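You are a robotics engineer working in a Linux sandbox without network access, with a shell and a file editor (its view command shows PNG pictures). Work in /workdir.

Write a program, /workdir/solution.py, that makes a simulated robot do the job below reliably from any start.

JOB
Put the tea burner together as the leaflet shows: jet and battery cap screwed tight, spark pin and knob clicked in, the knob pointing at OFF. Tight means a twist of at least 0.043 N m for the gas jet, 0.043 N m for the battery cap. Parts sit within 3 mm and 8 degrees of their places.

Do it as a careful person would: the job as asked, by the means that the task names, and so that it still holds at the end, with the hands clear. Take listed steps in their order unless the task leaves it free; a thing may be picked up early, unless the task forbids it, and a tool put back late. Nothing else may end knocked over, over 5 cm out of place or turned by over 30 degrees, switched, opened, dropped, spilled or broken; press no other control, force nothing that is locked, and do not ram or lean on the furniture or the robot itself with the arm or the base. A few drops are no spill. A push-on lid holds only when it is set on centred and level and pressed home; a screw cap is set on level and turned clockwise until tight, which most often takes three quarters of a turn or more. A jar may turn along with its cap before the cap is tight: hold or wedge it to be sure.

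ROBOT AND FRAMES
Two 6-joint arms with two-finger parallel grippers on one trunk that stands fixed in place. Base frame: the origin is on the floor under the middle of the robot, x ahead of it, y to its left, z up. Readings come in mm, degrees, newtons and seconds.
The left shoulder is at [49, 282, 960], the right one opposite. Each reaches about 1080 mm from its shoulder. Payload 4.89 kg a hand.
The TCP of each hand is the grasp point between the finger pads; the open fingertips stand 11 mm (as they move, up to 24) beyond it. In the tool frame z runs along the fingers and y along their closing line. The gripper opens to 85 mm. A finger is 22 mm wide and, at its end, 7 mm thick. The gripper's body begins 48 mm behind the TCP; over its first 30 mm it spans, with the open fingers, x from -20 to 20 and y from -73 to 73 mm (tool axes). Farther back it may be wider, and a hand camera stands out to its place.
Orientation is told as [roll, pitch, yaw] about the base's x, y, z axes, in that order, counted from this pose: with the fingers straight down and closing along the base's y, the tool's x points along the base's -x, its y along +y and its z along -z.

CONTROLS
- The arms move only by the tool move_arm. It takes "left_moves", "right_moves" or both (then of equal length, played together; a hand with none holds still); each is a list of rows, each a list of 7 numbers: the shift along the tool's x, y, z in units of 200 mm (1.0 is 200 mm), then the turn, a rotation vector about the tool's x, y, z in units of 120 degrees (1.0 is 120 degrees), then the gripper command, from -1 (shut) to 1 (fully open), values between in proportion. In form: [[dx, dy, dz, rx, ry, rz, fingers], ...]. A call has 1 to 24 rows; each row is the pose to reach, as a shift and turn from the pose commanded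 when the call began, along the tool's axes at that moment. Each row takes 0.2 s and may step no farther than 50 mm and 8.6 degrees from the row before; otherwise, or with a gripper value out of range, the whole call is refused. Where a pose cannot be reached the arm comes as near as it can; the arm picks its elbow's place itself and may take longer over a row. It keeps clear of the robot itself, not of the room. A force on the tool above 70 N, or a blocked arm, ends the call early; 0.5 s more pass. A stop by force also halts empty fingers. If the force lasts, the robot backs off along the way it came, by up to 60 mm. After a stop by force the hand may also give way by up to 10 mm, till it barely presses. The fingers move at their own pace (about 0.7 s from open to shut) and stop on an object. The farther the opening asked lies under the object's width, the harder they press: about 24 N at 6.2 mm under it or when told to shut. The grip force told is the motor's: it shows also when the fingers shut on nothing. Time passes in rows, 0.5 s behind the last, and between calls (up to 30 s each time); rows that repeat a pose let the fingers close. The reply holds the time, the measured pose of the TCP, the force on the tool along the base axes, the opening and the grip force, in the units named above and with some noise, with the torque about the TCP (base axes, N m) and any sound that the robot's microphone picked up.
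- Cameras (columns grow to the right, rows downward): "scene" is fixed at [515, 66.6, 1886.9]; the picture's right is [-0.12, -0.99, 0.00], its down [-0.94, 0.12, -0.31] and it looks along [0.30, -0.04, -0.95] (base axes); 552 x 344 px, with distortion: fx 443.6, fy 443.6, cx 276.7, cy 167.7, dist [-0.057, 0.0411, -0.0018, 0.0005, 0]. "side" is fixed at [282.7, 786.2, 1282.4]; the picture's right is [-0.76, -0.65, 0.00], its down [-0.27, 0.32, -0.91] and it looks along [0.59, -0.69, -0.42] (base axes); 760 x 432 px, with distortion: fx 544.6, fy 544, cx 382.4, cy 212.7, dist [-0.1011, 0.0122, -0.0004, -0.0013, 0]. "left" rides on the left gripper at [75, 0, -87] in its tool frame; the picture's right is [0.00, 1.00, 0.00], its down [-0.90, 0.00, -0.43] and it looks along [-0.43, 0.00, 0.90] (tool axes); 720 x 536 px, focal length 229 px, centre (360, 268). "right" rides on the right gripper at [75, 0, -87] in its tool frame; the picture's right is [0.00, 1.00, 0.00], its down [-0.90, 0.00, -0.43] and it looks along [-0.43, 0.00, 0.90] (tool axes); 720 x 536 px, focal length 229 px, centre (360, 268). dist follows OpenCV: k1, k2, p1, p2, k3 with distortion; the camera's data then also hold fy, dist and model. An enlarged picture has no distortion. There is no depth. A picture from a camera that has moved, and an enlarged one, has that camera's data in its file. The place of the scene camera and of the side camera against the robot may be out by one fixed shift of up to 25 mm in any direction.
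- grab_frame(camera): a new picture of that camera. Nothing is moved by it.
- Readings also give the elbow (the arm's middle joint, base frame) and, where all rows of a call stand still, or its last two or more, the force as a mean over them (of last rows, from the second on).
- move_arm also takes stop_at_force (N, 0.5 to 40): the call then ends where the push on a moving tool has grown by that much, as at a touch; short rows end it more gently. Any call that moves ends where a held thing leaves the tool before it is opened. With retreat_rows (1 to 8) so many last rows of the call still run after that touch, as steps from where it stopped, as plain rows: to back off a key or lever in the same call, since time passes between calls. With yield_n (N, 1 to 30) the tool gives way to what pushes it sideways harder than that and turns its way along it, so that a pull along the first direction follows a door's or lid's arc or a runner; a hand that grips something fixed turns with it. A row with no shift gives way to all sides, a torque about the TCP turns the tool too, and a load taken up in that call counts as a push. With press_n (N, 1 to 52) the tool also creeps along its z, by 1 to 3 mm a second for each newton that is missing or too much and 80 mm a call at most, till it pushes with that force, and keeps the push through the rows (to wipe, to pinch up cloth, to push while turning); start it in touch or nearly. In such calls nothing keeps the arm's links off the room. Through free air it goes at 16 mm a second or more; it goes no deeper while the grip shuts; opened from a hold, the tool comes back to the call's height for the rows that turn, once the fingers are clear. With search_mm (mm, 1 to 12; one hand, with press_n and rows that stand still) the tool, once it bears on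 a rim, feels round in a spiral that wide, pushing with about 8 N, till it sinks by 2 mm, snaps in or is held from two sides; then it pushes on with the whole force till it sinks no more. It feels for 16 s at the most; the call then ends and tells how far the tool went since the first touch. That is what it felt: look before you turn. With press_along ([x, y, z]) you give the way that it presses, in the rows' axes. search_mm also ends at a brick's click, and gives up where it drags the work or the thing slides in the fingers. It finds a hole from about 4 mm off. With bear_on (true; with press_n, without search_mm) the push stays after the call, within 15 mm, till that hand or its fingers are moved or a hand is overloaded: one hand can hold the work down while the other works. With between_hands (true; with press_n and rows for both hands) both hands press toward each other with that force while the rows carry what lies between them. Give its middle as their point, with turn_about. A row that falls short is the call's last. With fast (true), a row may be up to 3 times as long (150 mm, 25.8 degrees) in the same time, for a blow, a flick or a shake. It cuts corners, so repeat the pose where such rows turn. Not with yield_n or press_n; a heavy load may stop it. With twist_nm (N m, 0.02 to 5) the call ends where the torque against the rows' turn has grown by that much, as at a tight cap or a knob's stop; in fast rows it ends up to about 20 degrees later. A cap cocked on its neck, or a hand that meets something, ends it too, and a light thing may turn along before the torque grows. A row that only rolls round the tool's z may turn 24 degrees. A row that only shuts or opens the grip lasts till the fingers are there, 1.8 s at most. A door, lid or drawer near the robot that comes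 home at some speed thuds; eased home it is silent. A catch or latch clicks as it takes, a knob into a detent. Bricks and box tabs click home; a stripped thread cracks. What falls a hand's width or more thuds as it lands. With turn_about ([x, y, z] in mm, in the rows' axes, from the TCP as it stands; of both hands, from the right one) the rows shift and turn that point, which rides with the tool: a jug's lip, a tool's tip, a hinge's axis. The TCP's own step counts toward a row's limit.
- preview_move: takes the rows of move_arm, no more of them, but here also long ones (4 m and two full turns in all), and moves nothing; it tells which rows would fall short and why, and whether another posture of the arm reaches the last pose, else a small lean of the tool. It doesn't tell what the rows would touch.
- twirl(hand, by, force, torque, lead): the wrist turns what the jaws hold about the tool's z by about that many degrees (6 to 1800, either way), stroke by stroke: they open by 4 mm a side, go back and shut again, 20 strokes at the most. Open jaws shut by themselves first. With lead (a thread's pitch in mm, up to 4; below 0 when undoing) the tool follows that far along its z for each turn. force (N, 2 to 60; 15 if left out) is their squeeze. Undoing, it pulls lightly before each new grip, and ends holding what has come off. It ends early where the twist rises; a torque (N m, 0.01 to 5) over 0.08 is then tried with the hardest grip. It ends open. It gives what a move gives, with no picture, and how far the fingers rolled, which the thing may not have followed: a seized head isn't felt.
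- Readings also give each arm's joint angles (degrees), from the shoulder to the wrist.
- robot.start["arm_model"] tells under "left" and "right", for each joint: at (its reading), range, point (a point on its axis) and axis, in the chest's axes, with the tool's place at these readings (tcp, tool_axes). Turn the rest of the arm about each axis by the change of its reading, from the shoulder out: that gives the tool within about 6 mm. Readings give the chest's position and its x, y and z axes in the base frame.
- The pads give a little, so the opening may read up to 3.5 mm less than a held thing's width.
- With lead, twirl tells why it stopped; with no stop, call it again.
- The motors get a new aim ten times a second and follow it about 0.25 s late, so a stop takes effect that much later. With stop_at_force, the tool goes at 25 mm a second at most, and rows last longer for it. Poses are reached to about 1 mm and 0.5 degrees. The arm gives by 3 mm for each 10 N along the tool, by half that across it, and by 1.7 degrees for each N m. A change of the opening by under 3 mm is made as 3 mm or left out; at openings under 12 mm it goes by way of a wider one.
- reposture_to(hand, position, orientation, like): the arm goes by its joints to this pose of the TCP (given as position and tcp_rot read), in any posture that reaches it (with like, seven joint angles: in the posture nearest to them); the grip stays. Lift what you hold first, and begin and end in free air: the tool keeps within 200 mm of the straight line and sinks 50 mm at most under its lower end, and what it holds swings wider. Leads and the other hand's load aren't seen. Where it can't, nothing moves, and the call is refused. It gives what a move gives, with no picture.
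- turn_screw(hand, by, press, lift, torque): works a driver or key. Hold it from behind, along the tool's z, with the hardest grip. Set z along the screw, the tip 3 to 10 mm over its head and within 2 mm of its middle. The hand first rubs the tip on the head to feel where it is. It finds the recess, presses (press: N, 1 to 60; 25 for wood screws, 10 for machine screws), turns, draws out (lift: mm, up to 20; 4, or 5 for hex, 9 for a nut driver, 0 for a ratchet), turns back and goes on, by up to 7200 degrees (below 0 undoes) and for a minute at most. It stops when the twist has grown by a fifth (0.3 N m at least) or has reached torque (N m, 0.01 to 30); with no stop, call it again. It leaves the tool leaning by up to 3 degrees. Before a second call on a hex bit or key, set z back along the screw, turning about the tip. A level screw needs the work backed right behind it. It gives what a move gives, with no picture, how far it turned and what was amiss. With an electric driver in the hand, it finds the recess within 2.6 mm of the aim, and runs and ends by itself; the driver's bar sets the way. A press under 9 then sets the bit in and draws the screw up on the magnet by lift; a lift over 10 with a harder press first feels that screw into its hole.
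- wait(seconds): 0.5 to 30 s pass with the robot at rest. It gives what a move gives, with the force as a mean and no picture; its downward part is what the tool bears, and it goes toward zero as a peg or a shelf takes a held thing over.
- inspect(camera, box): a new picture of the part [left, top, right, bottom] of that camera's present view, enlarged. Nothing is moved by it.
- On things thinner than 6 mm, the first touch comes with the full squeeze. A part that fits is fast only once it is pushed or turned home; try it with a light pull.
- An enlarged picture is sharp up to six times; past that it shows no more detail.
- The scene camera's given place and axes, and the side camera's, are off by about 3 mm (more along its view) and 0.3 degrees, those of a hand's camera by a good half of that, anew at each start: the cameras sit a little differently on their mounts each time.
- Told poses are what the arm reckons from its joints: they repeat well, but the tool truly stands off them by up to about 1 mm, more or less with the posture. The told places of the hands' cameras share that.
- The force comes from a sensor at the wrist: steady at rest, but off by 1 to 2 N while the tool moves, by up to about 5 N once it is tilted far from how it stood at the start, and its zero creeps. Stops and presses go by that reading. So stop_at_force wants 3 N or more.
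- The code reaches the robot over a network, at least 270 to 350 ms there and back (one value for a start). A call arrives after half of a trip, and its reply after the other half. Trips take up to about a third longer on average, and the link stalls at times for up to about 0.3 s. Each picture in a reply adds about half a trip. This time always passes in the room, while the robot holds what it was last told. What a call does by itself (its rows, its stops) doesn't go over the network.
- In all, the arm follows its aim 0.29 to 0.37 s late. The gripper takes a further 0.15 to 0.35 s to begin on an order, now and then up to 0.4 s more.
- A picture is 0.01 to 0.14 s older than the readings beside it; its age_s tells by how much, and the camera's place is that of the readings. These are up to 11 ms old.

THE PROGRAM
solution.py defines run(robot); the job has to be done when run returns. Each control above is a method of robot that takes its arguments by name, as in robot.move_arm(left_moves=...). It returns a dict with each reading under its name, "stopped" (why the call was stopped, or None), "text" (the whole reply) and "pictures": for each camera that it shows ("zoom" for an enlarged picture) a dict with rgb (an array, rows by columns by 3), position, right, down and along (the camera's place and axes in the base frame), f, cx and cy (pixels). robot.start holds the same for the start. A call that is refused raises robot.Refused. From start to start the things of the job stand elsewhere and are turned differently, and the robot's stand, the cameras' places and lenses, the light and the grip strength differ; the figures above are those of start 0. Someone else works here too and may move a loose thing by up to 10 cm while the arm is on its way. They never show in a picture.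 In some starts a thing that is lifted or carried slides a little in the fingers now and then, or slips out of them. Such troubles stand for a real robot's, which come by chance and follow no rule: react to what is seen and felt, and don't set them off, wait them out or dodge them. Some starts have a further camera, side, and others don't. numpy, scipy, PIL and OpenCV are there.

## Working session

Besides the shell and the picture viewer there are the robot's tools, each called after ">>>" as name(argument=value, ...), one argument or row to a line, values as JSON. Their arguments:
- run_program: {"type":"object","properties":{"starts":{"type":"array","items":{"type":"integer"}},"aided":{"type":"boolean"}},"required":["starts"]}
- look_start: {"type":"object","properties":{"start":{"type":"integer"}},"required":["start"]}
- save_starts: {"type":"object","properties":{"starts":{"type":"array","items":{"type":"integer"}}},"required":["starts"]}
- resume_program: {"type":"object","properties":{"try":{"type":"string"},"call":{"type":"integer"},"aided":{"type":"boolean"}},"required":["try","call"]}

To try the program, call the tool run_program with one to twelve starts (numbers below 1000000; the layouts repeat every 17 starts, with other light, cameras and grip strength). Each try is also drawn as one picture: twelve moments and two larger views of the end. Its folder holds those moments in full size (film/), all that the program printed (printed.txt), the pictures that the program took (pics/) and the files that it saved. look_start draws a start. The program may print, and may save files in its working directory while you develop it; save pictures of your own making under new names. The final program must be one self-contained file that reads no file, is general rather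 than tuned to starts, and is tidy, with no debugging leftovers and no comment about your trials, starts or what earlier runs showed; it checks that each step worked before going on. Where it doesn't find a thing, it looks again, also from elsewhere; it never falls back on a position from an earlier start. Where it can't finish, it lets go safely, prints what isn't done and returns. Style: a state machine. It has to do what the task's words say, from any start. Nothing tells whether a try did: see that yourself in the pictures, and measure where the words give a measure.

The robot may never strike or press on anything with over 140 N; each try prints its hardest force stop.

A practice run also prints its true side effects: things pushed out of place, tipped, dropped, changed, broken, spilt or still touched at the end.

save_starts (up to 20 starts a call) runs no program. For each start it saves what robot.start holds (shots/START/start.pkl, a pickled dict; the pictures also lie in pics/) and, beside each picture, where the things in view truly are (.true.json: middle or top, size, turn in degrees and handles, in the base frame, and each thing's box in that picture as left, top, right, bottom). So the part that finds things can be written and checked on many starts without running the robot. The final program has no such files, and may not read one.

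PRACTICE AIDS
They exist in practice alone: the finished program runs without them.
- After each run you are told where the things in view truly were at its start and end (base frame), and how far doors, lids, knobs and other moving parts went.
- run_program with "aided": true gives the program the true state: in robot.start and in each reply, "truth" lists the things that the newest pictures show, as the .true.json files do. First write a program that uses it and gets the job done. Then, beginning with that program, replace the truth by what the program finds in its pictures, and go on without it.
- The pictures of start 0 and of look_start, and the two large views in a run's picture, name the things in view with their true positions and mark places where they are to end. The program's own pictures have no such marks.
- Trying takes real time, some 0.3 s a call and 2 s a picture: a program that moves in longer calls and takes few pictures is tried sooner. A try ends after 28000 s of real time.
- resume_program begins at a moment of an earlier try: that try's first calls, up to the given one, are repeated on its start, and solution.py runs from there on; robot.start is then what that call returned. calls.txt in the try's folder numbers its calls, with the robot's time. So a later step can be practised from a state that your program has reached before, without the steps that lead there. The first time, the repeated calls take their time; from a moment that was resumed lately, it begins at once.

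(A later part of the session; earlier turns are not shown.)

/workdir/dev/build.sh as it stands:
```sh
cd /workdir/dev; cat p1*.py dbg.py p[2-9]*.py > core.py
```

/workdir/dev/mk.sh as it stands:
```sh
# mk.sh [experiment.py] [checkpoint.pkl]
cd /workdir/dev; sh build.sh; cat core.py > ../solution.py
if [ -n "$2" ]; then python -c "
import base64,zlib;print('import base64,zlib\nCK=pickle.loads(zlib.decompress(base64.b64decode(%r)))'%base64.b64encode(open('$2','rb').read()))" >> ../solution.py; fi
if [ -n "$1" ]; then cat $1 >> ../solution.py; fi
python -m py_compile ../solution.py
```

>>> run_program(
  starts=[200,201,202,203,204,205,206,207,208,209,210,211],
)

```text
start 200: the program ran to its end; ended at 462 s after 221 calls; force stops 0; side effects: none; picture: runs/032_start200/film.png
truly, at the start (base frame, mm): tea burner body middle [858.0, -20.0, 785.0], turned -93.0 degrees; drip ring middle [1041.0, -381.0, 748.0], turned 166.0 degrees; burner cup middle [783.0, -239.0, 756.0], turned -155.0 degrees; flame ring middle [786.0, -347.0, 748.0], turned 13.0 degrees; burner cap middle [893.0, -203.0, 746.0], turned 95.0 degrees; pan support middle [874.0, 352.0, 772.0], turned 166.0 degrees; tea pan trivet middle [688.0, 341.0, 750.0], turned 81.0 degrees; knob collar middle [863.0, -466.0, 744.0], turned -69.0 degrees; battery middle [654.0, 105.0, 765.0], turned -110.0 degrees; gas jet middle [676.0, -2.0, 746.0], turned 124.0 degrees; spark pin middle [765.0, 195.0, 774.0], turned -86.0 degrees; gas knob middle [982.0, 202.0, 753.0], turned -80.0 degrees; battery cap middle [850.0, 170.0, 752.0], turned -29.0 degrees; parts block middle [740.0, 193.0, 751.0], turned -86.0 degrees
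truly, at the end (base frame, mm): tea burner body middle [858.0, -20.0, 785.0], turned -93.0 degrees; drip ring middle [880.0, -22.0, 818.0], turned -93.0 degrees; burner cup middle [881.0, -22.0, 830.0], turned -127.0 degrees; flame ring middle [881.0, -22.0, 848.0], turned 40.0 degrees; burner cap middle [881.0, -21.0, 856.0], turned 62.0 degrees; pan support middle [881.0, -21.0, 842.0], turned 177.0 degrees; tea pan trivet middle [881.0, -21.0, 877.0], turned 87.0 degrees; knob collar middle [745.0, -75.0, 814.0], turned -41.0 degrees; battery middle [750.0, 50.0, 807.0], turned -113.0 degrees; gas jet middle [881.0, -21.0, 829.0], turned -123.0 degrees; spark pin middle [917.0, -23.0, 831.0], turned -108.0 degrees; gas knob middle [745.0, -75.0, 832.0], turned -93.0 degrees; battery cap middle [751.0, 50.0, 826.0], turned 119.0 degrees
The tea burner is put together.

start 201: the program ran to its end; ended at 1080 s after 399 calls; force stops 0; side effects: none; picture: runs/032_start201/film.png
truly, at the start (base frame, mm): tea burner body middle [859.0, -174.0, 785.0], turned -89.0 degrees; drip ring middle [1018.0, -501.0, 748.0], turned -138.0 degrees; burner cup middle [816.0, -350.0, 756.0], turned -134.0 degrees; flame ring middle [692.0, -495.0, 748.0], turned -143.0 degrees; burner cap middle [829.0, -445.0, 746.0], turned -94.0 degrees; pan support middle [927.0, 235.0, 772.0], turned -82.0 degrees; tea pan trivet middle [697.0, 191.0, 750.0], turned -93.0 degrees; knob collar middle [794.0, -564.0, 744.0], turned -28.0 degrees; battery middle [681.0, -25.0, 765.0], turned 43.0 degrees; gas jet middle [692.0, -424.0, 746.0], turned 103.0 degrees; spark pin middle [852.0, 57.0, 745.0], turned 158.0 degrees; gas knob middle [984.0, -13.0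, 753.0], turned 41.0 degrees; battery cap middle [871.0, -10.0, 752.0], turned -176.0 degrees; parts block middle [799.0, 79.0, 751.0], turned -106.0 degrees
truly, at the end (base frame, mm): tea burner body middle [837.0, -149.0, 785.0], turned -97.0 degrees; drip ring middle [860.0, -152.0, 818.0], turned -97.0 degrees; burner cup middle [860.0, -151.0, 830.0], turned -81.0 degrees; flame ring middle [860.0, -151.0, 848.0], turned -83.0 degrees; burner cap middle [860.0, -151.0, 856.0], turned -86.0 degrees; pan support middle [859.0, -151.0, 842.0], turned -97.0 degrees; tea pan trivet middle [860.0, -151.0, 877.0], turned 173.0 degrees; knob collar middle [720.0, -194.0, 814.0], turned -21.0 degrees; battery middle [736.0, -69.0, 807.0], turned 71.0 degrees; gas jet middle [859.0, -152.0, 829.0], turned -143.0 degrees; gas knob middle [720.0, -194.0, 832.0], turned -98.0 degrees; battery cap middle [871.0, -10.0, 752.0], turned -176.0 degrees
Stopped at the battery: the fingers did not close on it. Not done: battery, battery cap.

start 202: the program ran to its end; ended at 560 s after 257 calls; force stops 0; side effects: none; picture: runs/032_start202/film.png
truly, at the start (base frame, mm): tea burner body middle [874.0, -88.0, 785.0], turned -89.0 degrees; drip ring middle [913.0, -513.0, 748.0], turned -180.0 degrees; burner cup middle [859.0, -379.0, 756.0], turned -6.0 degrees; flame ring middle [673.0, -367.0, 748.0], turned 42.0 degrees; burner cap middle [782.0, -334.0, 746.0], turned -8.0 degrees; pan support middle [953.0, 329.0, 772.0], turned -129.0 degrees; tea pan trivet middle [760.0, 247.0, 750.0], turned -83.0 degrees; knob collar middle [782.0, -408.0, 744.0], turned 81.0 degrees; battery middle [692.0, 146.0, 765.0], turned -4.0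 degrees; gas jet middle [669.0, -160.0, 746.0], turned 66.0 degrees; spark pin middle [828.0, 90.0, 745.0], turned 123.0 degrees; gas knob middle [1019.0, 100.0, 753.0], turned -169.0 degrees; battery cap middle [898.0, 145.0, 752.0], turned -14.0 degrees; parts block middle [725.0, 80.0, 751.0], turned -90.0 degrees
truly, at the end (base frame, mm): tea burner body middle [874.0, -88.0, 785.0], turned -89.0 degrees; drip ring middle [895.0, -88.0, 818.0], turned -89.0 degrees; burner cup middle [896.0, -88.0, 830.0], turned 10.0 degrees; flame ring middle [895.0, -88.0, 848.0], turned 65.0 degrees; burner cap middle [895.0, -88.0, 856.0], turned 8.0 degrees; pan support middle [897.0, -87.0, 842.0], turned -179.0 degrees; tea pan trivet middle [897.0, -88.0, 877.0], turned -89.0 degrees; knob collar middle [763.0, -150.0, 814.0], turned 112.0 degrees; battery middle [762.0, -25.0, 807.0], turned -17.0 degrees; gas jet middle [896.0, -88.0, 829.0], turned 105.0 degrees; spark pin middle [932.0, -87.0, 830.0], turned 109.0 degrees; gas knob middle [764.0, -150.0, 832.0], turned -89.0 degrees; battery cap middle [762.0, -25.0, 826.0], turned 138.0 degrees
The tea burner is put together.

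start 203: the program ran to its end; ended at 556 s after 250 calls; force stops 0; side effects: none; picture: runs/032_start203/film.png
truly, at the start (base frame, mm): tea burner body middle [875.0, -45.0, 785.0], turned -86.0 degrees; drip ring middle [947.0, -401.0, 748.0], turned -68.0 degrees; burner cup middle [1026.0, -248.0, 756.0], turned 170.0 degrees; flame ring middle [907.0, -233.0, 748.0], turned 30.0 degrees; burner cap middle [813.0, -261.0, 746.0], turned 165.0 degrees; pan support middle [1058.0, 340.0, 772.0], turned 13.0 degrees; tea pan trivet middle [820.0, 403.0, 750.0], turned 129.0 degrees; knob collar middle [823.0, -538.0, 744.0], turned -55.0 degrees; battery middle [685.0, 244.0, 765.0], turned -179.0 degrees; gas jet middle [739.0, -197.0, 746.0], turned 174.0 degrees; spark pin middle [788.0, 184.0, 745.0], turned 109.0 degrees; gas knob middle [966.0, 190.0, 753.0], turned -50.0 degrees; battery cap middle [926.0, 122.0, 752.0], turned 127.0 degrees; parts block middle [775.0, 130.0, 751.0], turned -90.0 degrees
truly, at the end (base frame, mm): tea burner body middle [875.0, -46.0, 785.0], turned -86.0 degrees; drip ring middle [896.0, -45.0, 818.0], turned -86.0 degrees; burner cup middle [897.0, -45.0, 830.0], turned -178.0 degrees; flame ring middle [897.0, -44.0, 848.0], turned 4.0 degrees; burner cap middle [897.0, -45.0, 856.0], turned -176.0 degrees; pan support middle [897.0, -44.0, 842.0], turned 4.0 degrees; tea pan trivet middle [898.0, -44.0, 877.0], turned 94.0 degrees; knob collar middle [767.0, -113.0, 814.0], turned -21.0 degrees; battery middle [759.0, 12.0, 807.0], turned 155.0 degrees; gas jet middle [897.0, -44.0, 829.0], turned 168.0 degrees; spark pin middle [933.0, -42.0, 831.0], turned -160.0 degrees;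 gas knob middle [768.0, -112.0, 832.0], turned -86.0 degrees; battery cap middle [760.0, 12.0, 826.0], turned -33.0 degrees
The tea burner is put together.

start 204: the program ran to its end; ended at 493 s after 239 calls; force stops 0; side effects: none; picture: runs/032_start204/film.png
truly, at the start (base frame, mm): tea burner body middle [888.0, 50.0, 785.0], turned -90.0 degrees; drip ring middle [853.0, -374.0, 748.0], turned -171.0 degrees; burner cup middle [955.0, -142.0, 756.0], turned 79.0 degrees; flame ring middle [819.0, -124.0, 748.0], turned 178.0 degrees; burner cap middle [850.0, -230.0, 746.0], turned -155.0 degrees; pan support middle [1040.0, 400.0, 772.0], turned 1.0 degrees; tea pan trivet middle [858.0, 390.0, 750.0], turned -70.0 degrees; knob collar middle [706.0, -282.0, 744.0], turned 166.0 degrees; battery middle [700.0, 120.0, 765.0], turned 123.0 degrees; gas jet middle [763.0, -181.0, 746.0], turned -120.0 degrees; spark pin middle [754.0, 219.0, 745.0], turned 161.0 degrees; gas knob middle [900.0, 252.0, 753.0], turned -8.0 degrees; battery cap middle [845.0, 197.0, 752.0], turned 84.0 degrees; parts block middle [743.0, 254.0, 751.0], turned -101.0 degrees
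truly, at the end (base frame, mm): tea burner body middle [887.0, 50.0, 785.0], turned -90.0 degrees; drip ring middle [910.0, 50.0, 818.0], turned -90.0 degrees; burner cup middle [910.0, 50.0, 830.0], turned 94.0 degrees; flame ring middle [910.0, 51.0, 848.0], turned 148.0 degrees; burner cap middle [910.0, 51.0, 856.0], turned -140.0 degrees; pan support middle [909.0, 50.0, 842.0], turned 0.0 degrees; tea pan trivet middle [908.0, 50.0, 877.0], turned -90.0 degrees; knob collar middle [776.0, -10.0, 814.0], turned -179.0 degrees; battery middle [776.0, 115.0, 807.0], turned 123.0 degrees; gas jet middle [910.0, 50.0, 829.0], turned -15.0 degrees; spark pin middle [946.0, 50.0, 831.0], turned 90.0 degrees; gas knob middle [777.0, -10.0, 832.0], turned -90.0 degrees; battery cap middle [777.0, 115.0, 826.0], turned -51.0 degrees
The tea burner is put together.

start 205: the program ran to its end; ended at 592 s after 257 calls; force stops 0; side effects: none; picture: runs/032_start205/film.png
truly, at the start (base frame, mm): tea burner body middle [840.0, -161.0, 785.0], turned -93.0 degrees; drip ring middle [1028.0, -494.0, 748.0], turned -9.0 degrees; burner cup middle [919.0, -356.0, 756.0], turned -68.0 degrees; flame ring middle [797.0, -341.0, 748.0], turned -90.0 degrees; burner cap middle [759.0, -459.0, 746.0], turned -45.0 degrees; pan support middle [904.0, 171.0, 772.0], turned 169.0 degrees; tea pan trivet middle [701.0, 317.0, 750.0], turned 77.0 degrees; knob collar middle [695.0, -362.0, 744.0], turned 54.0 degrees; battery middle [622.0, 115.0, 765.0], turned -143.0 degrees; gas jet middle [648.0, -249.0, 746.0], turned 60.0 degrees; spark pin middle [743.0, -8.0, 745.0], turned 166.0 degrees; gas knob middle [960.0, 5.0, 753.0], turned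 20.0 degrees; battery cap middle [820.0, 12.0, 752.0], turned -97.0 degrees; parts block middle [725.0, 30.0, 751.0], turned -90.0 degrees
truly, at the end (base frame, mm): tea burner body middle [840.0, -161.0, 785.0], turned -93.0 degrees; drip ring middle [862.0, -161.0, 818.0], turned -93.0 degrees; burner cup middle [863.0, -162.0, 830.0], turned -56.0 degrees; flame ring middle [862.0, -163.0, 848.0], turned -18.0 degrees; burner cap middle [863.0, -163.0, 856.0], turned -18.0 degrees; pan support middle [863.0, -162.0, 842.0], turned 87.0 degrees; tea pan trivet middle [863.0, -162.0, 877.0], turned -3.0 degrees; knob collar middle [726.0, -215.0, 814.0], turned 66.0 degrees; battery middle [732.0, -90.0, 807.0], turned -161.0 degrees; gas jet middle [862.0, -162.0, 829.0], turned -168.0 degrees; spark pin middle [898.0, -164.0, 830.0], turned 166.0 degrees; gas knob middle [726.0, -215.0, 832.0], turned -93.0 degrees; battery cap middle [733.0, -90.0, 826.0], turned 110.0 degrees
The tea burner is put together.

start 206: the program ran to its end; ended at 484 s after 215 calls; force stops 0; side effects: none; picture: runs/032_start206/film.png
truly, at the start (base frame, mm): tea burner body middle [838.0, 50.0, 785.0], turned -90.0 degrees; drip ring middle [1001.0, -291.0, 748.0], turned 156.0 degrees; burner cup middle [902.0, -140.0, 756.0], turned -32.0 degrees; flame ring middle [796.0, -133.0, 748.0], turned -128.0 degrees; burner cap middle [737.0, -301.0, 746.0], turned 66.0 degrees; pan support middle [902.0, 448.0, 772.0], turned -177.0 degrees; tea pan trivet middle [697.0, 433.0, 750.0], turned -171.0 degrees; knob collar middle [1000.0, -119.0, 744.0], turned 45.0 degrees; battery middle [667.0, 80.0, 765.0], turned -176.0 degrees; gas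 jet middle [667.0, -122.0, 746.0], turned -8.0 degrees; spark pin middle [667.0, 160.0, 745.0], turned 138.0 degrees; gas knob middle [952.0, 211.0, 753.0], turned -92.0 degrees; battery cap middle [885.0, 260.0, 752.0], turned 108.0 degrees; parts block middle [725.0, 230.0, 751.0], turned -90.0 degrees
truly, at the end (base frame, mm): tea burner body middle [837.0, 50.0, 785.0], turned -90.0 degrees; drip ring middle [859.0, 50.0, 818.0], turned -90.0 degrees; burner cup middle [860.0, 50.0, 830.0], turned -32.0 degrees; flame ring middle [859.0, 49.0, 848.0], turned -83.0 degrees; burner cap middle [860.0, 49.0, 856.0], turned 96.0 degrees; pan support middle [860.0, 50.0, 842.0], turned 90.0 degrees; tea pan trivet middle [861.0, 50.0, 877.0], turned -180.0 degrees; knob collar middle [726.0, -10.0, 814.0], turned 15.0 degrees; battery middle [727.0, 115.0, 807.0], turned 169.0 degrees; gas jet middle [860.0, 50.0, 829.0], turned 165.0 degrees; spark pin middle [896.0, 50.0, 830.0], turned -178.0 degrees; gas knob middle [727.0, -10.0, 832.0], turned -90.0 degrees; battery cap middle [727.0, 115.0, 826.0], turned -118.0 degrees
The tea burner is put together.

start 207: the program ran to its end; ended at 537 s after 248 calls; force stops 0; side effects: none; picture: runs/032_start207/film.png
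truly, at the start (base frame, mm): tea burner body middle [892.0, 58.0, 785.0], turned -90.0 degrees; drip ring middle [967.0, -253.0, 748.0], turned -110.0 degrees; burner cup middle [747.0, -209.0, 756.0], turned -82.0 degrees; flame ring middle [766.0, -326.0, 748.0], turned -15.0 degrees; burner cap middle [834.0, -224.0, 746.0], turned -94.0 degrees; pan support middle [998.0, 361.0, 772.0], turned -81.0 degrees; tea pan trivet middle [774.0, 398.0, 750.0], turned -157.0 degrees; knob collar middle [779.0, -460.0, 744.0], turned -38.0 degrees; battery middle [710.0, 172.0, 765.0], turned 14.0 degrees; gas jet middle [738.0, -119.0, 746.0], turned 43.0 degrees; spark pin middle [733.0, 288.0, 745.0], turned 174.0 degrees; gas knob middle [941.0, 224.0, 753.0], turned 130.0 degrees; battery cap middle [845.0, 229.0, 752.0], turned 16.0 degrees; parts block middle [737.0, 253.0, 751.0], turned -74.0 degrees
truly, at the end (base frame, mm): tea burner body middle [891.0, 58.0, 785.0], turned -90.0 degrees; drip ring middle [914.0, 57.0, 818.0], turned -90.0 degrees; burner cup middle [914.0, 58.0, 830.0], turned -22.0 degrees; flame ring middle [914.0, 57.0, 848.0], turned 0.0 degrees; burner cap middle [915.0, 57.0, 856.0], turned -64.0 degrees; pan support middle [915.0, 58.0, 842.0], turned -90.0 degrees; tea pan trivet middle [915.0, 58.0, 877.0], turned 180.0 degrees; knob collar middle [780.0, -2.0, 814.0], turned -7.0 degrees; battery middle [780.0, 123.0, 807.0], turned 14.0 degrees; gas jet middle [914.0, 58.0, 829.0], turned 59.0 degrees; spark pin middle [950.0, 58.0, 831.0], turned 155.0 degrees; gas knob middle [781.0, -2.0, 832.0], turned -90.0 degrees; battery cap middle [781.0, 123.0, 826.0], turned -164.0 degrees
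The tea burner is put together.

start 208: the program ran to its end; ended at 676 s after 292 calls; force stops 0; side effects: none; picture: runs/032_start208/film.png
truly, at the start (base frame, mm): tea burner body middle [876.0, -74.0, 785.0], turned -92.0 degrees; drip ring middle [974.0, -521.0, 748.0], turned 70.0 degrees; burner cup middle [956.0, -364.0, 756.0], turned 106.0 degrees; flame ring middle [744.0, -331.0, 748.0], turned 17.0 degrees; burner cap middle [854.0, -265.0, 746.0], turned -88.0 degrees; pan support middle [960.0, 335.0, 772.0], turned 55.0 degrees; tea pan trivet middle [768.0, 324.0, 750.0], turned 173.0 degrees; knob collar middle [714.0, -420.0, 744.0], turned 141.0 degrees; battery middle [744.0, 77.0, 765.0], turned 66.0 degrees; gas jet middle [792.0, -238.0, 746.0], turned -129.0 degrees; spark pin middle [784.0, 131.0, 745.0], turned -113.0 degrees; gas knob middle [1063.0, 151.0, 753.0], turned -48.0 degrees; battery cap middle [924.0, 152.0, 752.0], turned 8.0 degrees; parts block middle [767.0, 167.0, 751.0], turned -99.0 degrees
truly, at the end (base frame, mm): tea burner body middle [876.0, -74.0, 785.0], turned -92.0 degrees; drip ring middle [898.0, -75.0, 818.0], turned -92.0 degrees; burner cup middle [898.0, -75.0, 830.0], turned 76.0 degrees; flame ring middle [899.0, -75.0, 848.0], turned 30.0 degrees; burner cap middle [900.0, -75.0, 856.0], turned -76.0 degrees; pan support middle [899.0, -75.0, 842.0], turned -3.0 degrees; tea pan trivet middle [899.0, -75.0, 877.0], turned 178.0 degrees; knob collar middle [763.0, -130.0, 814.0], turned 169.0 degrees; battery middle [768.0, -5.0, 807.0], turned 109.0 degrees; gas jet middle [898.0, -75.0, 829.0], turned -138.0 degrees; spark pin middle [934.0, -77.0, 831.0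], turned -172.0 degrees; gas knob middle [763.0, -130.0, 833.0], turned -88.0 degrees; battery cap middle [768.0, -5.0, 826.0], turned 155.0 degrees
The tea burner is put together.

start 209: the program ran to its end; ended at 567 s after 255 calls; force stops 0; side effects: none; picture: runs/032_start209/film.png
truly, at the start (base frame, mm): tea burner body middle [888.0, -100.0, 785.0], turned -90.0 degrees; drip ring middle [978.0, -436.0, 748.0], turned -10.0 degrees; burner cup middle [813.0, -498.0, 756.0], turned 117.0 degrees; flame ring middle [942.0, -288.0, 748.0], turned -65.0 degrees; burner cap middle [832.0, -367.0, 746.0], turned 9.0 degrees; pan support middle [1102.0, 149.0, 772.0], turned -127.0 degrees; tea pan trivet middle [851.0, 278.0, 750.0], turned -9.0 degrees; knob collar middle [721.0, -483.0, 744.0], turned 131.0 degrees; battery middle [693.0, -7.0, 765.0], turned -22.0 degrees; gas jet middle [701.0, -249.0, 746.0], turned 133.0 degrees; spark pin middle [780.0, 66.0, 745.0], turned -101.0 degrees; gas knob middle [945.0, 87.0, 753.0], turned 78.0 degrees; battery cap middle [900.0, 152.0, 752.0], turned 69.0 degrees; parts block middle [751.0, 95.0, 751.0], turned -71.0 degrees
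truly, at the end (base frame, mm): tea burner body middle [887.0, -100.0, 785.0], turned -90.0 degrees; drip ring middle [909.0, -100.0, 818.0], turned -90.0 degrees; burner cup middle [909.0, -100.0, 830.0], turned 147.0 degrees; flame ring middle [910.0, -100.0, 848.0], turned -95.0 degrees; burner cap middle [910.0, -100.0, 856.0], turned 24.0 degrees; pan support middle [910.0, -100.0, 842.0], turned 180.0 degrees; tea pan trivet middle [910.0, -100.0, 877.0], turned 0.0 degrees; knob collar middle [776.0, -159.0, 814.0], turned 160.0 degrees; battery middle [776.0, -35.0, 807.0], turned -37.0 degrees; gas jet middle [910.0, -100.0, 829.0], turned -120.0 degrees; spark pin middle [946.0, -100.0, 831.0], turned 176.0 degrees; gas knob middle [776.0, -160.0, 832.0], turned -92.0 degrees; battery cap middle [777.0, -35.0, 826.0], turned -141.0 degrees
The tea burner is put together.

start 210: the program ran to its end; ended at 536 s after 245 calls; force stops 0; side effects: none; picture: runs/032_start210/film.png
truly, at the start (base frame, mm): tea burner body middle [854.0, -104.0, 785.0], turned -95.0 degrees; drip ring middle [1027.0, -475.0, 748.0], turned 171.0 degrees; burner cup middle [850.0, -304.0, 756.0], turned 41.0 degrees; flame ring middle [719.0, -368.0, 748.0], turned -61.0 degrees; burner cap middle [848.0, -503.0, 746.0], turned -130.0 degrees; pan support middle [915.0, 335.0, 772.0], turned 8.0 degrees; tea pan trivet middle [717.0, 237.0, 750.0], turned 79.0 degrees; knob collar middle [734.0, -281.0, 744.0], turned 85.0 degrees; battery middle [661.0, 39.0, 765.0], turned -6.0 degrees; gas jet middle [649.0, -329.0, 746.0], turned 5.0 degrees; spark pin middle [797.0, 87.0, 745.0], turned -156.0 degrees; gas knob middle [964.0, 87.0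, 753.0], turned -65.0 degrees; battery cap middle [877.0, 152.0, 752.0], turned 45.0 degrees; parts block middle [737.0, 113.0, 751.0], turned -119.0 degrees
truly, at the end (base frame, mm): tea burner body middle [854.0, -104.0, 785.0], turned -95.0 degrees; drip ring middle [876.0, -107.0, 818.0], turned -94.0 degrees; burner cup middle [876.0, -106.0, 830.0], turned 52.0 degrees; flame ring middle [876.0, -107.0, 848.0], turned -55.0 degrees; burner cap middle [876.0, -107.0, 856.0], turned -104.0 degrees; pan support middle [877.0, -106.0, 842.0], turned -5.0 degrees; tea pan trivet middle [878.0, -106.0, 877.0], turned -5.0 degrees; knob collar middle [738.0, -155.0, 814.0], turned 51.0 degrees; battery middle [749.0, -30.0, 807.0], turned -11.0 degrees; gas jet middle [876.0, -106.0, 829.0], turned -170.0 degrees; spark pin middle [912.0, -109.0, 831.0], turned 156.0 degrees; gas knob middle [739.0, -155.0, 832.0], turned -95.0 degrees; battery cap middle [749.0, -30.0, 826.0], turned -170.0 degrees
The tea burner is put together.

start 211: the program ran to its end; ended at 530 s after 249 calls; force stops 0; side effects: none; picture: runs/032_start211/film.png
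truly, at the start (base frame, mm): tea burner body middle [882.0, -7.0, 785.0], turned -91.0 degrees; drip ring middle [1025.0, -364.0, 748.0], turned -176.0 degrees; burner cup middle [821.0, -379.0, 756.0], turned 19.0 degrees; flame ring middle [874.0, -215.0, 748.0], turned -39.0 degrees; burner cap middle [762.0, -279.0, 746.0], turned -86.0 degrees; pan support middle [1012.0, 349.0, 772.0], turned 92.0 degrees; tea pan trivet middle [832.0, 386.0, 750.0], turned 30.0 degrees; knob collar middle [792.0, -525.0, 744.0], turned 171.0 degrees; battery middle [695.0, 29.0, 765.0], turned 83.0 degrees; gas jet middle [762.0, -165.0, 746.0], turned -78.0 degrees; spark pin middle [850.0, 208.0, 745.0], turned -107.0 degrees; gas knob middle [963.0, 167.0, 753.0], turned 12.0 degrees; battery cap middle [897.0, 185.0, 752.0], turned 112.0 degrees; parts block middle [789.0, 199.0, 751.0], turned -86.0 degrees
truly, at the end (base frame, mm): tea burner body middle [881.0, -7.0, 785.0], turned -90.0 degrees; drip ring middle [903.0, -8.0, 818.0], turned -91.0 degrees; burner cup middle [904.0, -7.0, 830.0], turned 48.0 degrees; flame ring middle [904.0, -7.0, 848.0], turned -10.0 degrees; burner cap middle [905.0, -7.0, 856.0], turned -71.0 degrees; pan support middle [903.0, -8.0, 842.0], turned 90.0 degrees; tea pan trivet middle [904.0, -8.0, 877.0], turned 0.0 degrees; knob collar middle [770.0, -67.0, 814.0], turned -159.0 degrees; battery middle [771.0, 58.0, 807.0], turned 83.0 degrees; gas jet middle [903.0, -7.0, 829.0], turned -75.0 degrees; gas knob middle [770.0, -66.0, 832.0], turned -89.0 degrees; battery cap middle [771.0, 58.0, 826.0], turned -114.0 degrees
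The tea burner is put together.
```

View /workdir/runs/032_start201/film.png

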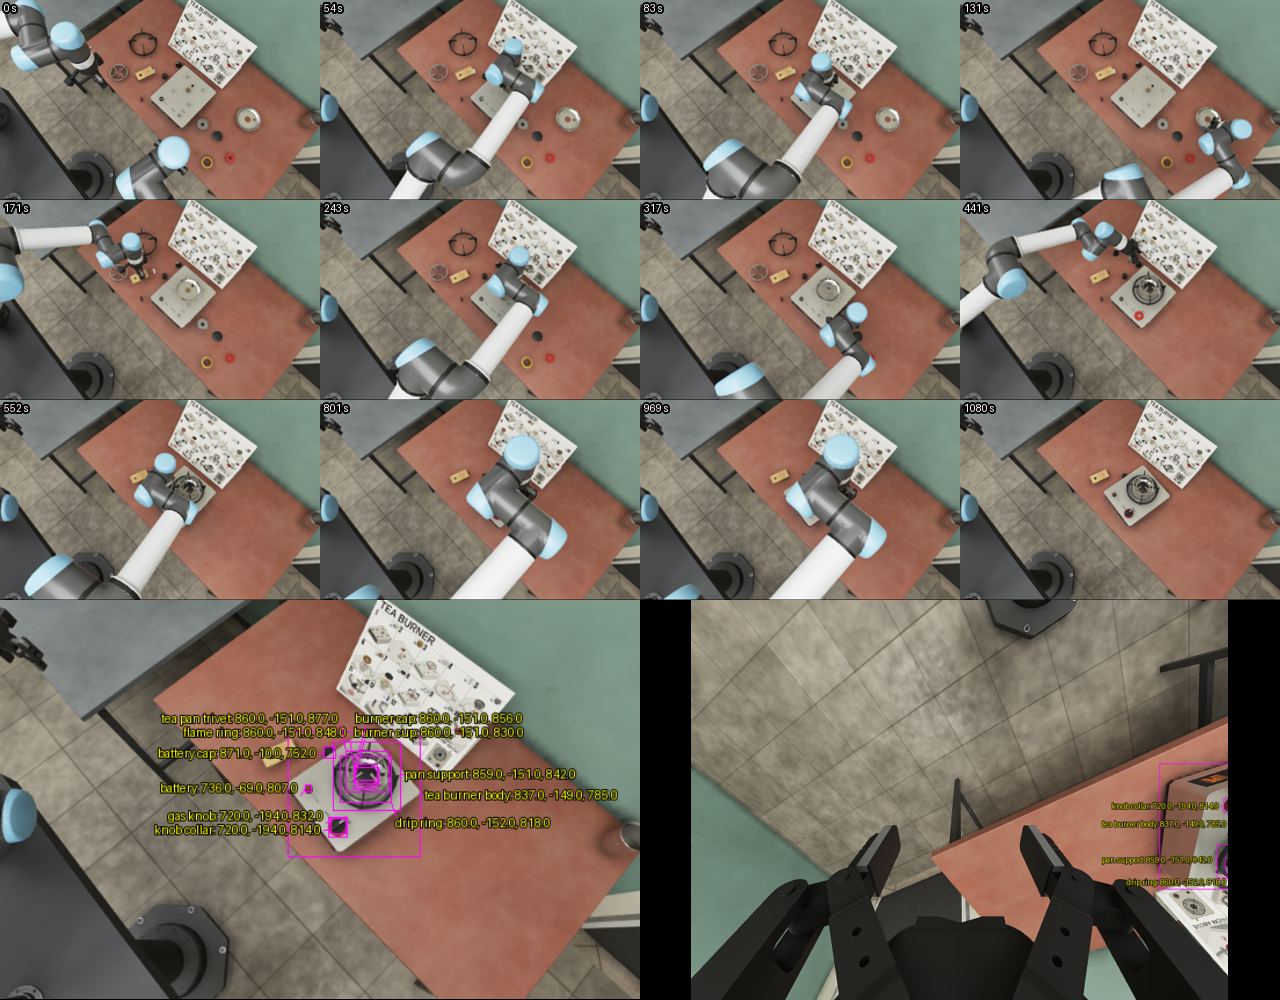

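```bash
cd /workdir/runs/032_start201; ls; cat printed.txt; awk '{printf "%s:%s:%s ", $1,$2,substr($4,1,4)}' calls.txt | cut -c1-6000; ls pics | grep png | tr '\n' ' '
```

```text
calls.txt
film
film.png
pics
printed.txt
solution.py
Stopped at the battery: the fingers did not close on it. Not done: battery, battery cap.
1:2.1:move 2:4.1:move 3:4.5:insp 4:5.0:insp 5:18.3:move 6:20.7:move 7:24.7:move 8:25.9:move 9:26.6:prev 10:28.7:move 11:29.0:insp 12:31.6:move 13:33.3:move 14:38.5:move 15:38.9:insp 16:39.4:insp 17:41.0:move 18:42.9:move 19:48.4:move 20:52.0:move 21:54.0:move 22:56.9:move 23:59.3:move 24:60.9:move 25:66.2:move 26:69.4:move 27:71.0:move 28:74.0:move 29:76.3:move 30:78.1:move 31:83.5:move 32:86.6:move 33:88.2:move 34:91.2:move 35:93.5:move 36:95.3:move 37:101.1:move 38:104.2:move 39:105.8:move 40:108.8:move 41:111.2:move 42:112.9:move 43:116.9:move 44:118.2:move 45:120.0:move 46:121.3:move 47:121.7:insp 48:123.8:prev 49:126.4:move 50:126.8:insp 51:130.9:move 52:132.7:move 53:136.3:move 54:136.7:insp 55:137.3:insp 56:138.8:move 57:142.0:move 58:143.6:move 59:144.9:move 60:145.3:insp 61:153.1:move 62:153.5:prev 63:156.9:move 64:157.2:insp 65:159.8:move 66:162.2:move 67:164.4:move 68:165.6:move 69:167.9:move 70:169.7:move 71:171.0:move 72:173.8:prev 73:176.4:move 74:176.7:insp 75:181.3:prev 76:183.5:move 77:183.9:insp 78:186.6:move 79:188.4:move 80:191.6:move 81:192.8:move 82:195.2:move 83:196.8:move 84:198.1:move 85:201.0:prev 86:203.0:move 87:203.3:insp 88:205.8:move 89:207.4:move 90:212.2:move 91:212.6:insp 92:213.1:insp 93:214.6:move 94:216.9:move 95:221.2:move 96:222.7:move 97:224.1:move 98:224.4:insp 99:229.8:move 100:230.2:prev 101:233.9:move 102:234.3:insp 103:236.8:move 104:239.0:move 105:242.8:move 106:243.2:insp 107:243.8:insp 108:245.3:move 109:248.7:move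 110:250.2:move 111:251.6:move 112:251.9:insp 113:253.3:prev 114:255.8:move 115:256.2:insp 116:258.7:move 117:261.1:move 118:264.0:move 119:266.0:move 120:267.4:move 121:269.4:move 122:272.2:move 123:272.6:insp 124:273.1:insp 125:299.5:move 126:301.7:move 127:302.0:insp 128:304.9:move 129:305.2:insp 130:314.5:prev 131:316.9:move 132:317.2:insp 133:320.1:move 134:322.3:move 135:325.9:move 136:326.2:insp 137:326.9:insp 138:328.3:move 139:331.5:move 140:333.1:move 141:334.4:move 142:334.8:insp 143:336.0:prev 144:339.1:move 145:339.4:insp 146:342.8:move 147:345.2:move 148:348.8:move 149:349.2:insp 150:349.8:insp 151:351.3:move 152:354.4:move 153:355.9:move 154:357.3:move 155:357.6:insp 156:361.6:move 157:362.0:prev 158:365.2:move 159:365.5:insp 160:368.3:move 161:370.5:move 162:374.8:move 163:375.1:insp 164:375.8:insp 165:377.3:move 166:380.2:move 167:381.9:move 168:383.3:move 169:383.6:insp 170:388.3:move 171:388.7:prev 172:392.4:move 173:392.7:insp 174:395.5:move 175:397.3:move 176:401.5:move 177:401.8:insp 178:402.5:insp 179:404.0:move 180:406.9:move 181:408.5:move 182:409.9:move 183:410.2:insp 184:411.6:prev 185:414.4:move 186:414.7:insp 187:417.1:move 188:419.5:move 189:423.3:move 190:423.7:insp 191:424.3:insp 192:425.8:move 193:428.9:move 194:430.5:move 195:431.8:move 196:432.2:insp 197:436.0:move 198:436.4:prev 199:441.5:move 200:441.8:insp 201:447.0:move 202:449.2:move 203:453.0:move 204:454.1:move 205:456.5:move 206:458.5:move 207:459.8:move 208:464.2:move 209:464.7:prev 210:468.9:move 211:469.2:insp 212:472.5:move 213:474.3:move 214:478.5:move 215:478.9:insp 216:479.5:insp 217:481.0:move 218:484.2:move 219:486.9:move 220:488.6:move 221:490.0:move 222:490.4:insp 223:492.2:prev 224:494.4:move 225:494.7:insp 226:497.7:move 227:499.4:move 228:502.2:move 229:502.6:insp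 230:503.1:insp 231:504.6:move 232:506.4:move 233:524.0:move 234:526.2:move 235:526.6:insp 236:527.1:insp 237:528.6:move 238:530.5:move 239:548.1:move 240:548.5:prev 241:550.9:move 242:551.2:insp 243:551.8:insp 244:553.3:move 245:555.5:move 246:568.9:move 247:570.5:move 248:571.9:move 249:572.2:insp 250:574.6:move 251:575.0:insp 252:577.8:move 253:578.1:insp 254:586.6:insp 255:593.1:move 256:593.5:prev 257:597.3:move 258:597.6:insp 259:600.6:move 260:602.4:move 261:604.0:move 262:605.3:move 263:608.8:move 264:611.6:move 265:612.0:insp 266:612.5:insp 267:632.1:move 268:634.1:move 269:634.4:insp 270:637.2:move 271:637.5:insp 272:645.8:insp 273:649.0:prev 274:651.2:move 275:651.6:insp 276:654.6:move 277:656.4:move 278:658.3:move 279:660.1:move 280:661.5:move 281:663.7:move 282:666.5:move 283:666.8:insp 284:667.4:insp 285:685.1:move 286:687.0:move 287:687.4:insp 288:690.2:move 289:690.5:insp 290:704.1:move 291:704.5:prev 292:708.1:move 293:708.5:insp 294:711.5:move 295:714.0:move 296:715.7:move 297:717.1:move 298:720.7:move 299:723.5:move 300:723.9:insp 301:724.4:insp 302:743.0:move 303:745.0:move 304:745.3:insp 305:748.1:move 306:748.5:insp 307:762.5:move 308:762.8:prev 309:766.6:move 310:766.9:insp 311:770.0:move 312:771.7:move 313:773.5:move 314:774.9:move 315:778.4:move 316:781.2:move 317:781.5:insp 318:782.0:insp 319:800.7:move 320:802.8:move 321:803.2:insp 322:806.0:move 323:806.4:insp 324:817.8:prev 325:820.2:move 326:820.5:insp 327:823.6:move 328:825.5:move 329:827.3:move 330:828.7:move 331:830.9:move 332:833.7:move 333:834.0:insp 334:834.6:insp 335:852.9:move 336:854.9:move 337:855.2:insp 338:858.0:move 339:858.4:insp 340:871.9:move 341:872.3:prev 342:875.9:move 343:876.3:insp 344:879.3:move 345:881.0:move 346:882.6:move 347:884.0:move 348:886.7:move 349:889.6:move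 350:889.9:insp 351:890.4:insp 352:910.0:move 353:912.1:move 354:912.5:insp 355:915.3:move 356:915.6:insp 357:929.8:move 358:930.2:prev 359:933.8:move 360:934.1:insp 361:937.3:move 362:938.8:move 363:941.5:move 364:943.1:move 365:944.5:move 366:946.9:move 367:949.9:move 368:950.3:insp 369:950.8:insp 370:968.9:move 371:970.9:move 372:971.3:insp 373:974.1:move 374:974.4:insp 375:984.7:move 376:987.8:move 377:988.1:insp 378:988.6:insp 379:1008.1:move 380:1010.0:move 381:1010.4:insp 382:1012.6:move 383:1013.0:insp 384:1024.3:move 385:1026.9:move 386:1027.2:insp 387:1027.8:insp 388:1046.2:move 389:1048.6:move 390:1048.9:insp 391:1053.2:move 392:1053.6:insp 393:1066.7:move 394:1067.1:prev 395:1070.7:move 396:1071.1:insp 397:1074.2:move 398:1075.9:move 399:1079.8:move 
000_left.png 000_right.png 000_scene.png 000_side.png 003_zoom.png 004_zoom.png 013_zoom.png 019_zoom.png 020_zoom.png 061_zoom.png 065_zoom.png 070_zoom.png 071_zoom.png 077_zoom.png 082_zoom.png 094_zoom.png 098_zoom.png 110_zoom.png 114_zoom.png 115_zoom.png 122_zoom.png 127_zoom.png 132_zoom.png 133_zoom.png 138_zoom.png 142_zoom.png 151_zoom.png 152_zoom.png 156_zoom.png 158_zoom.png 162_zoom.png 166_zoom.png 167_zoom.png 173_zoom.png 176_zoom.png 180_zoom.png 181_zoom.png 187_zoom.png 191_zoom.png 196_zoom.png 197_zoom.png 202_zoom.png 206_zoom.png 211_zoom.png 212_zoom.png 217_zoom.png 220_zoom.png 225_zoom.png 226_zoom.png 231_zoom.png 236_zoom.png 248_zoom.png 252_zoom.png 253_zoom.png 259_zoom.png 263_zoom.png 267_zoom.png 268_zoom.png 274_zoom.png 275_zoom.png 281_zoom.png 282_zoom.png 289_zoom.png 291_zoom.png 293_zoom.png 294_zoom.png 299_zoom.png 306_zoom.png 307_zoom.png 311_zoom.png 313_zoom.png 314_zoom.png 317_zoom.png 326_zoom.png 327_zoom.png 330_zoom.png 332_zoom.png 337_zoom.png 344_zoom.png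 345_zoom.png 349_zoom.png 351_zoom.png 355_zoom.png 362_zoom.png 363_zoom.png 367_zoom.png 369_zoom.png 372_zoom.png 379_zoom.png 380_zoom.png 384_zoom.png 386_zoom.png 390_zoom.png 397_zoom.png 398_zoom.png 402_zoom.png 404_zoom.png 408_zoom.png 416_zoom.png 417_zoom.png 421_zoom.png 423_zoom.png 426_zoom.png 427_zoom.png 430_zoom.png 432_zoom.png 436_zoom.png 437_zoom.png 440_zoom.png 442_zoom.png 446_zoom.png 
```

```bash
cd /workdir/runs/032_start201/pics; python /workdir/dev/mont.py /tmp/m.png 3 520 1 263_zoom.png 267_zoom.png 268_zoom.png 274_zoom.png 275_zoom.png 281_zoom.png 282_zoom.png 289_zoom.png 291_zoom.png; cat /workdir/dev/mont.py | head -20; cat 267_zoom.json
```

```text
import sys,glob,cv2,numpy as np
def mont(files,out,cols=3,w=None,rot=False,label=True):
    ims=[]
    for f in files:
        im=cv2.imread(f) if isinstance(f,str) else f
        if rot: im=im[::-1,::-1].copy()
        if w: im=cv2.resize(im,(w,int(im.shape[0]*w/im.shape[1])),interpolation=cv2.INTER_AREA if w<im.shape[1] else cv2.INTER_CUBIC)
        if label and isinstance(f,str): cv2.putText(im,f.split('/')[-1][:-4],(3,14),0,0.5,(0,255,255),1)
        ims.append(im)
    H=max(i.shape[0] for i in ims);W=max(i.shape[1] for i in ims)
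    rows=(len(ims)+cols-1)//cols
    M=np.zeros((rows*H,cols*W,3),np.uint8)
    for k,i in enumerate(ims): M[k//cols*H:k//cols*H+i.shape[0],k%cols*W:k%cols*W+i.shape[1]]=i
    cv2.imwrite(out,M)
if __name__=='__main__':
    out,cols,w,rot=sys.argv[1:5]
    mont(sys.argv[5:],out,int(cols),int(w),int(rot))
{"position": [674.5, -134.7, 988.4], "right": [-0.2791, 0.9603, 0.0027], "down": [0.8665, 0.2506, 0.4318], "along": [0.4139, 0.1228, -0.902], "f": 950.4, "cx": 353.8, "cy": 265.9, "age_s": 0.043}
```

View /tmp/m.png

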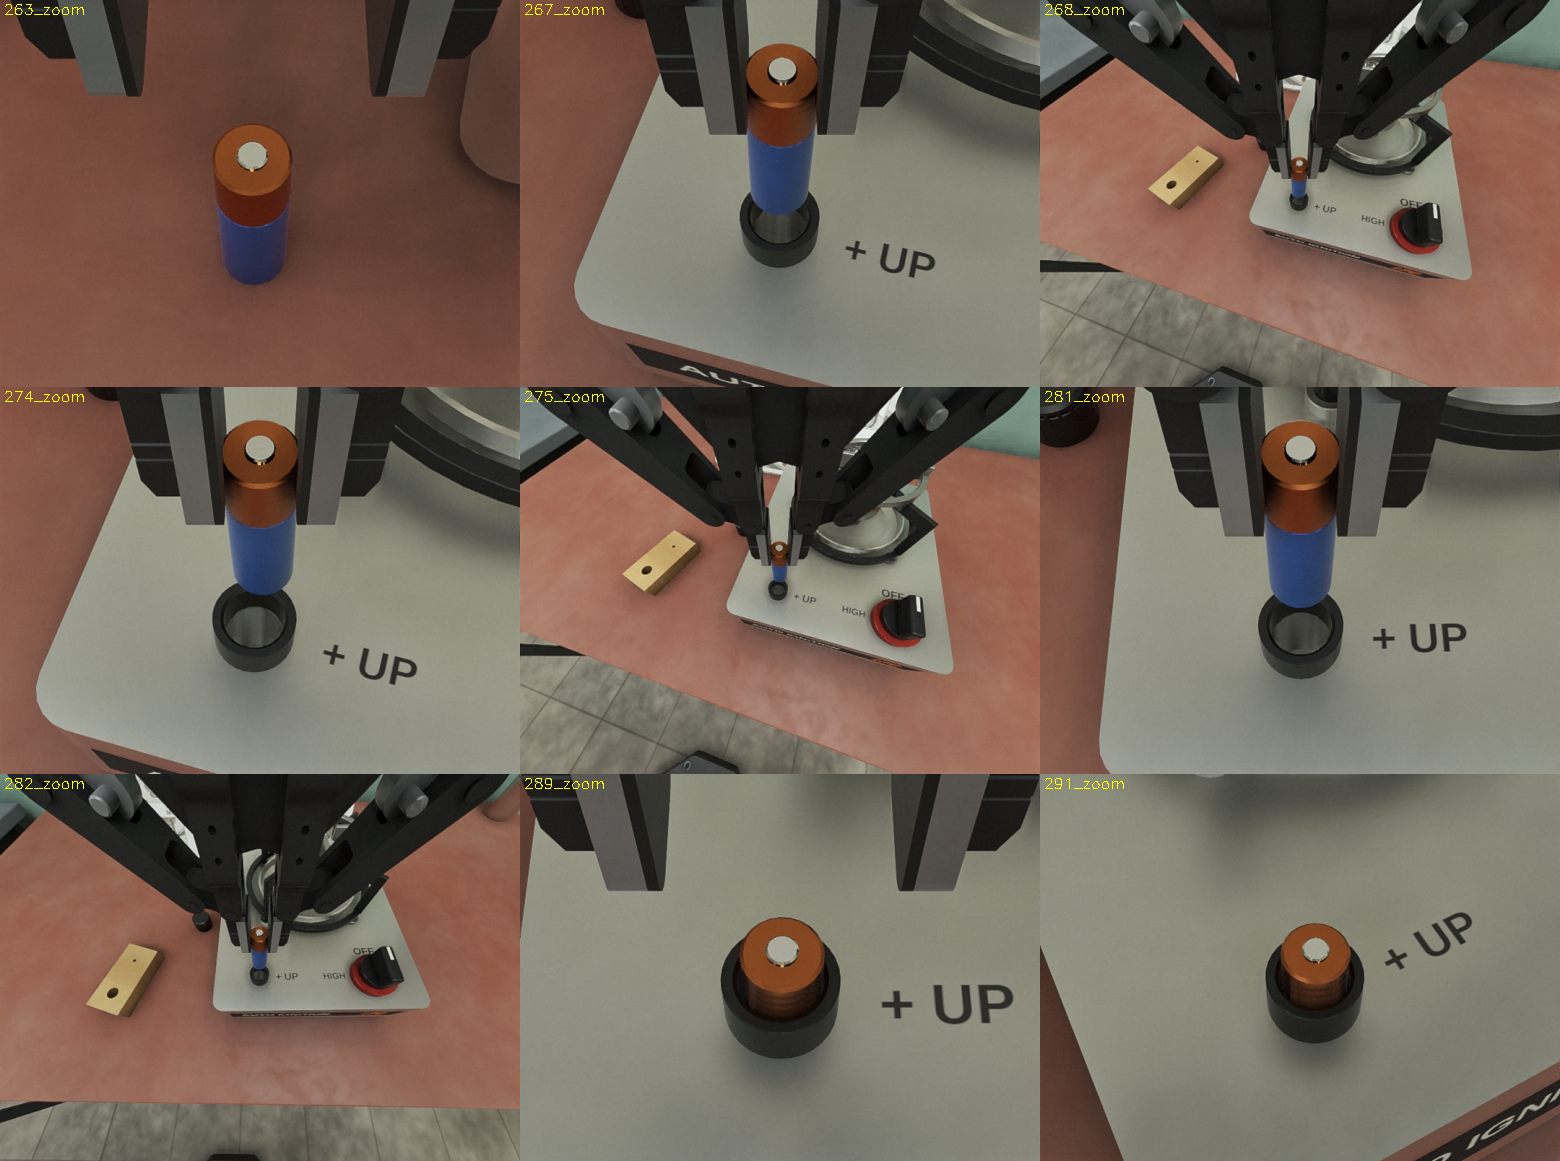

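```bash
cd /workdir/dev; sh mk.sh; cat ck.py
```

```text
import os; os.environ['SAY']='1'
import sys,zlib,pickle,types
from core import *
def load(run,n):
    ck=pickle.loads(zlib.decompress(open('/workdir/runs/%s/ck_%03d.pkl'%(run,n),'rb').read()))
    r=types.SimpleNamespace(start={})
    job,state=debug.restore(r,ck)
    return job
```

>>> run_program(
  starts=[201,208],
  aided=true,
)

```text
start 201: the program ran to its end; ended at 550 s after 267 calls; force stops 0; side effects: none; picture: runs/033_start201/film.png
truly, at the start (base frame, mm): tea burner body middle [859.0, -174.0, 785.0], turned -89.0 degrees; drip ring middle [1018.0, -501.0, 748.0], turned -138.0 degrees; burner cup middle [816.0, -350.0, 756.0], turned -134.0 degrees; flame ring middle [692.0, -495.0, 748.0], turned -143.0 degrees; burner cap middle [829.0, -445.0, 746.0], turned -94.0 degrees; pan support middle [927.0, 235.0, 772.0], turned -82.0 degrees; tea pan trivet middle [697.0, 191.0, 750.0], turned -93.0 degrees; knob collar middle [794.0, -564.0, 744.0], turned -28.0 degrees; battery middle [681.0, -25.0, 765.0], turned 43.0 degrees; gas jet middle [692.0, -424.0, 746.0], turned 103.0 degrees; spark pin middle [852.0, 57.0, 745.0], turned 158.0 degrees; gas knob middle [984.0, -13.0, 753.0], turned 41.0 degrees; battery cap middle [871.0, -10.0, 752.0], turned -176.0 degrees; parts block middle [799.0, 79.0, 751.0], turned -106.0 degrees
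truly, at the end (base frame, mm): tea burner body middle [859.0, -174.0, 785.0], turned -89.0 degrees; drip ring middle [881.0, -175.0, 818.0], turned -89.0 degrees; burner cup middle [881.0, -174.0, 830.0], turned -72.0 degrees; flame ring middle [881.0, -175.0, 848.0], turned -127.0 degrees; burner cap middle [881.0, -174.0, 856.0], turned -77.0 degrees; pan support middle [881.0, -174.0, 842.0], turned -88.0 degrees; tea pan trivet middle [881.0, -174.0, 877.0], turned -179.0 degrees; knob collar middle [749.0, -237.0, 814.0], turned -13.0 degrees; battery middle [746.0, -112.0, 807.0], turned 44.0 degrees; gas jet middle [881.0, -174.0, 829.0], turned -103.0 degrees; gas knob middle [750.0, -237.0, 832.0], turned -89.0 degrees; battery cap middle [746.0, -112.0, 826.0], turned -39.0 degrees
The tea burner is put together.
VERDICT ok setbacks 56 ring: not seen in its  / 79 pin: no grip on is fr

start 208: the program ran to its end; ended at 572 s after 272 calls; force stops 0; side effects: none; picture: runs/033_start208/film.png
truly, at the start (base frame, mm): tea burner body middle [876.0, -74.0, 785.0], turned -92.0 degrees; drip ring middle [974.0, -521.0, 748.0], turned 70.0 degrees; burner cup middle [956.0, -364.0, 756.0], turned 106.0 degrees; flame ring middle [744.0, -331.0, 748.0], turned 17.0 degrees; burner cap middle [854.0, -265.0, 746.0], turned -88.0 degrees; pan support middle [960.0, 335.0, 772.0], turned 55.0 degrees; tea pan trivet middle [768.0, 324.0, 750.0], turned 173.0 degrees; knob collar middle [714.0, -420.0, 744.0], turned 141.0 degrees; battery middle [744.0, 77.0, 765.0], turned 66.0 degrees; gas jet middle [792.0, -238.0, 746.0], turned -129.0 degrees; spark pin middle [784.0, 131.0, 745.0], turned -113.0 degrees; gas knob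 middle [1063.0, 151.0, 753.0], turned -48.0 degrees; battery cap middle [924.0, 152.0, 752.0], turned 8.0 degrees; parts block middle [767.0, 167.0, 751.0], turned -99.0 degrees
truly, at the end (base frame, mm): tea burner body middle [876.0, -74.0, 785.0], turned -92.0 degrees; drip ring middle [898.0, -76.0, 818.0], turned -93.0 degrees; burner cup middle [899.0, -76.0, 830.0], turned 115.0 degrees; flame ring middle [900.0, -76.0, 848.0], turned 29.0 degrees; burner cap middle [899.0, -76.0, 856.0], turned -90.0 degrees; pan support middle [900.0, -76.0, 842.0], turned -2.0 degrees; tea pan trivet middle [900.0, -76.0, 877.0], turned 178.0 degrees; knob collar middle [763.0, -130.0, 814.0], turned 170.0 degrees; battery middle [768.0, -5.0, 807.0], turned 108.0 degrees; gas jet middle [899.0, -75.0, 829.0], turned -137.0 degrees; spark pin middle [935.0, -77.0, 831.0], turned -173.0 degrees; gas knob middle [764.0, -130.0, 832.0], turned -92.0 degrees; battery cap middle [768.0, -5.0, 826.0], turned 156.0 degrees
The tea burner is put together.
VERDICT ['flame ring [ 2.4 -1.2 -1. ] yaw 0 tilt 0', 'pan support [ 2.4 -1.2 -0.5] yaw 0 tilt 0', 'trivet [ 2.4 -1.2 -0.5] yaw 0 tilt 0'] setbacks 84 pin: no grip on is fr / 161 support: not where had be / 210 knob: not where had be
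```

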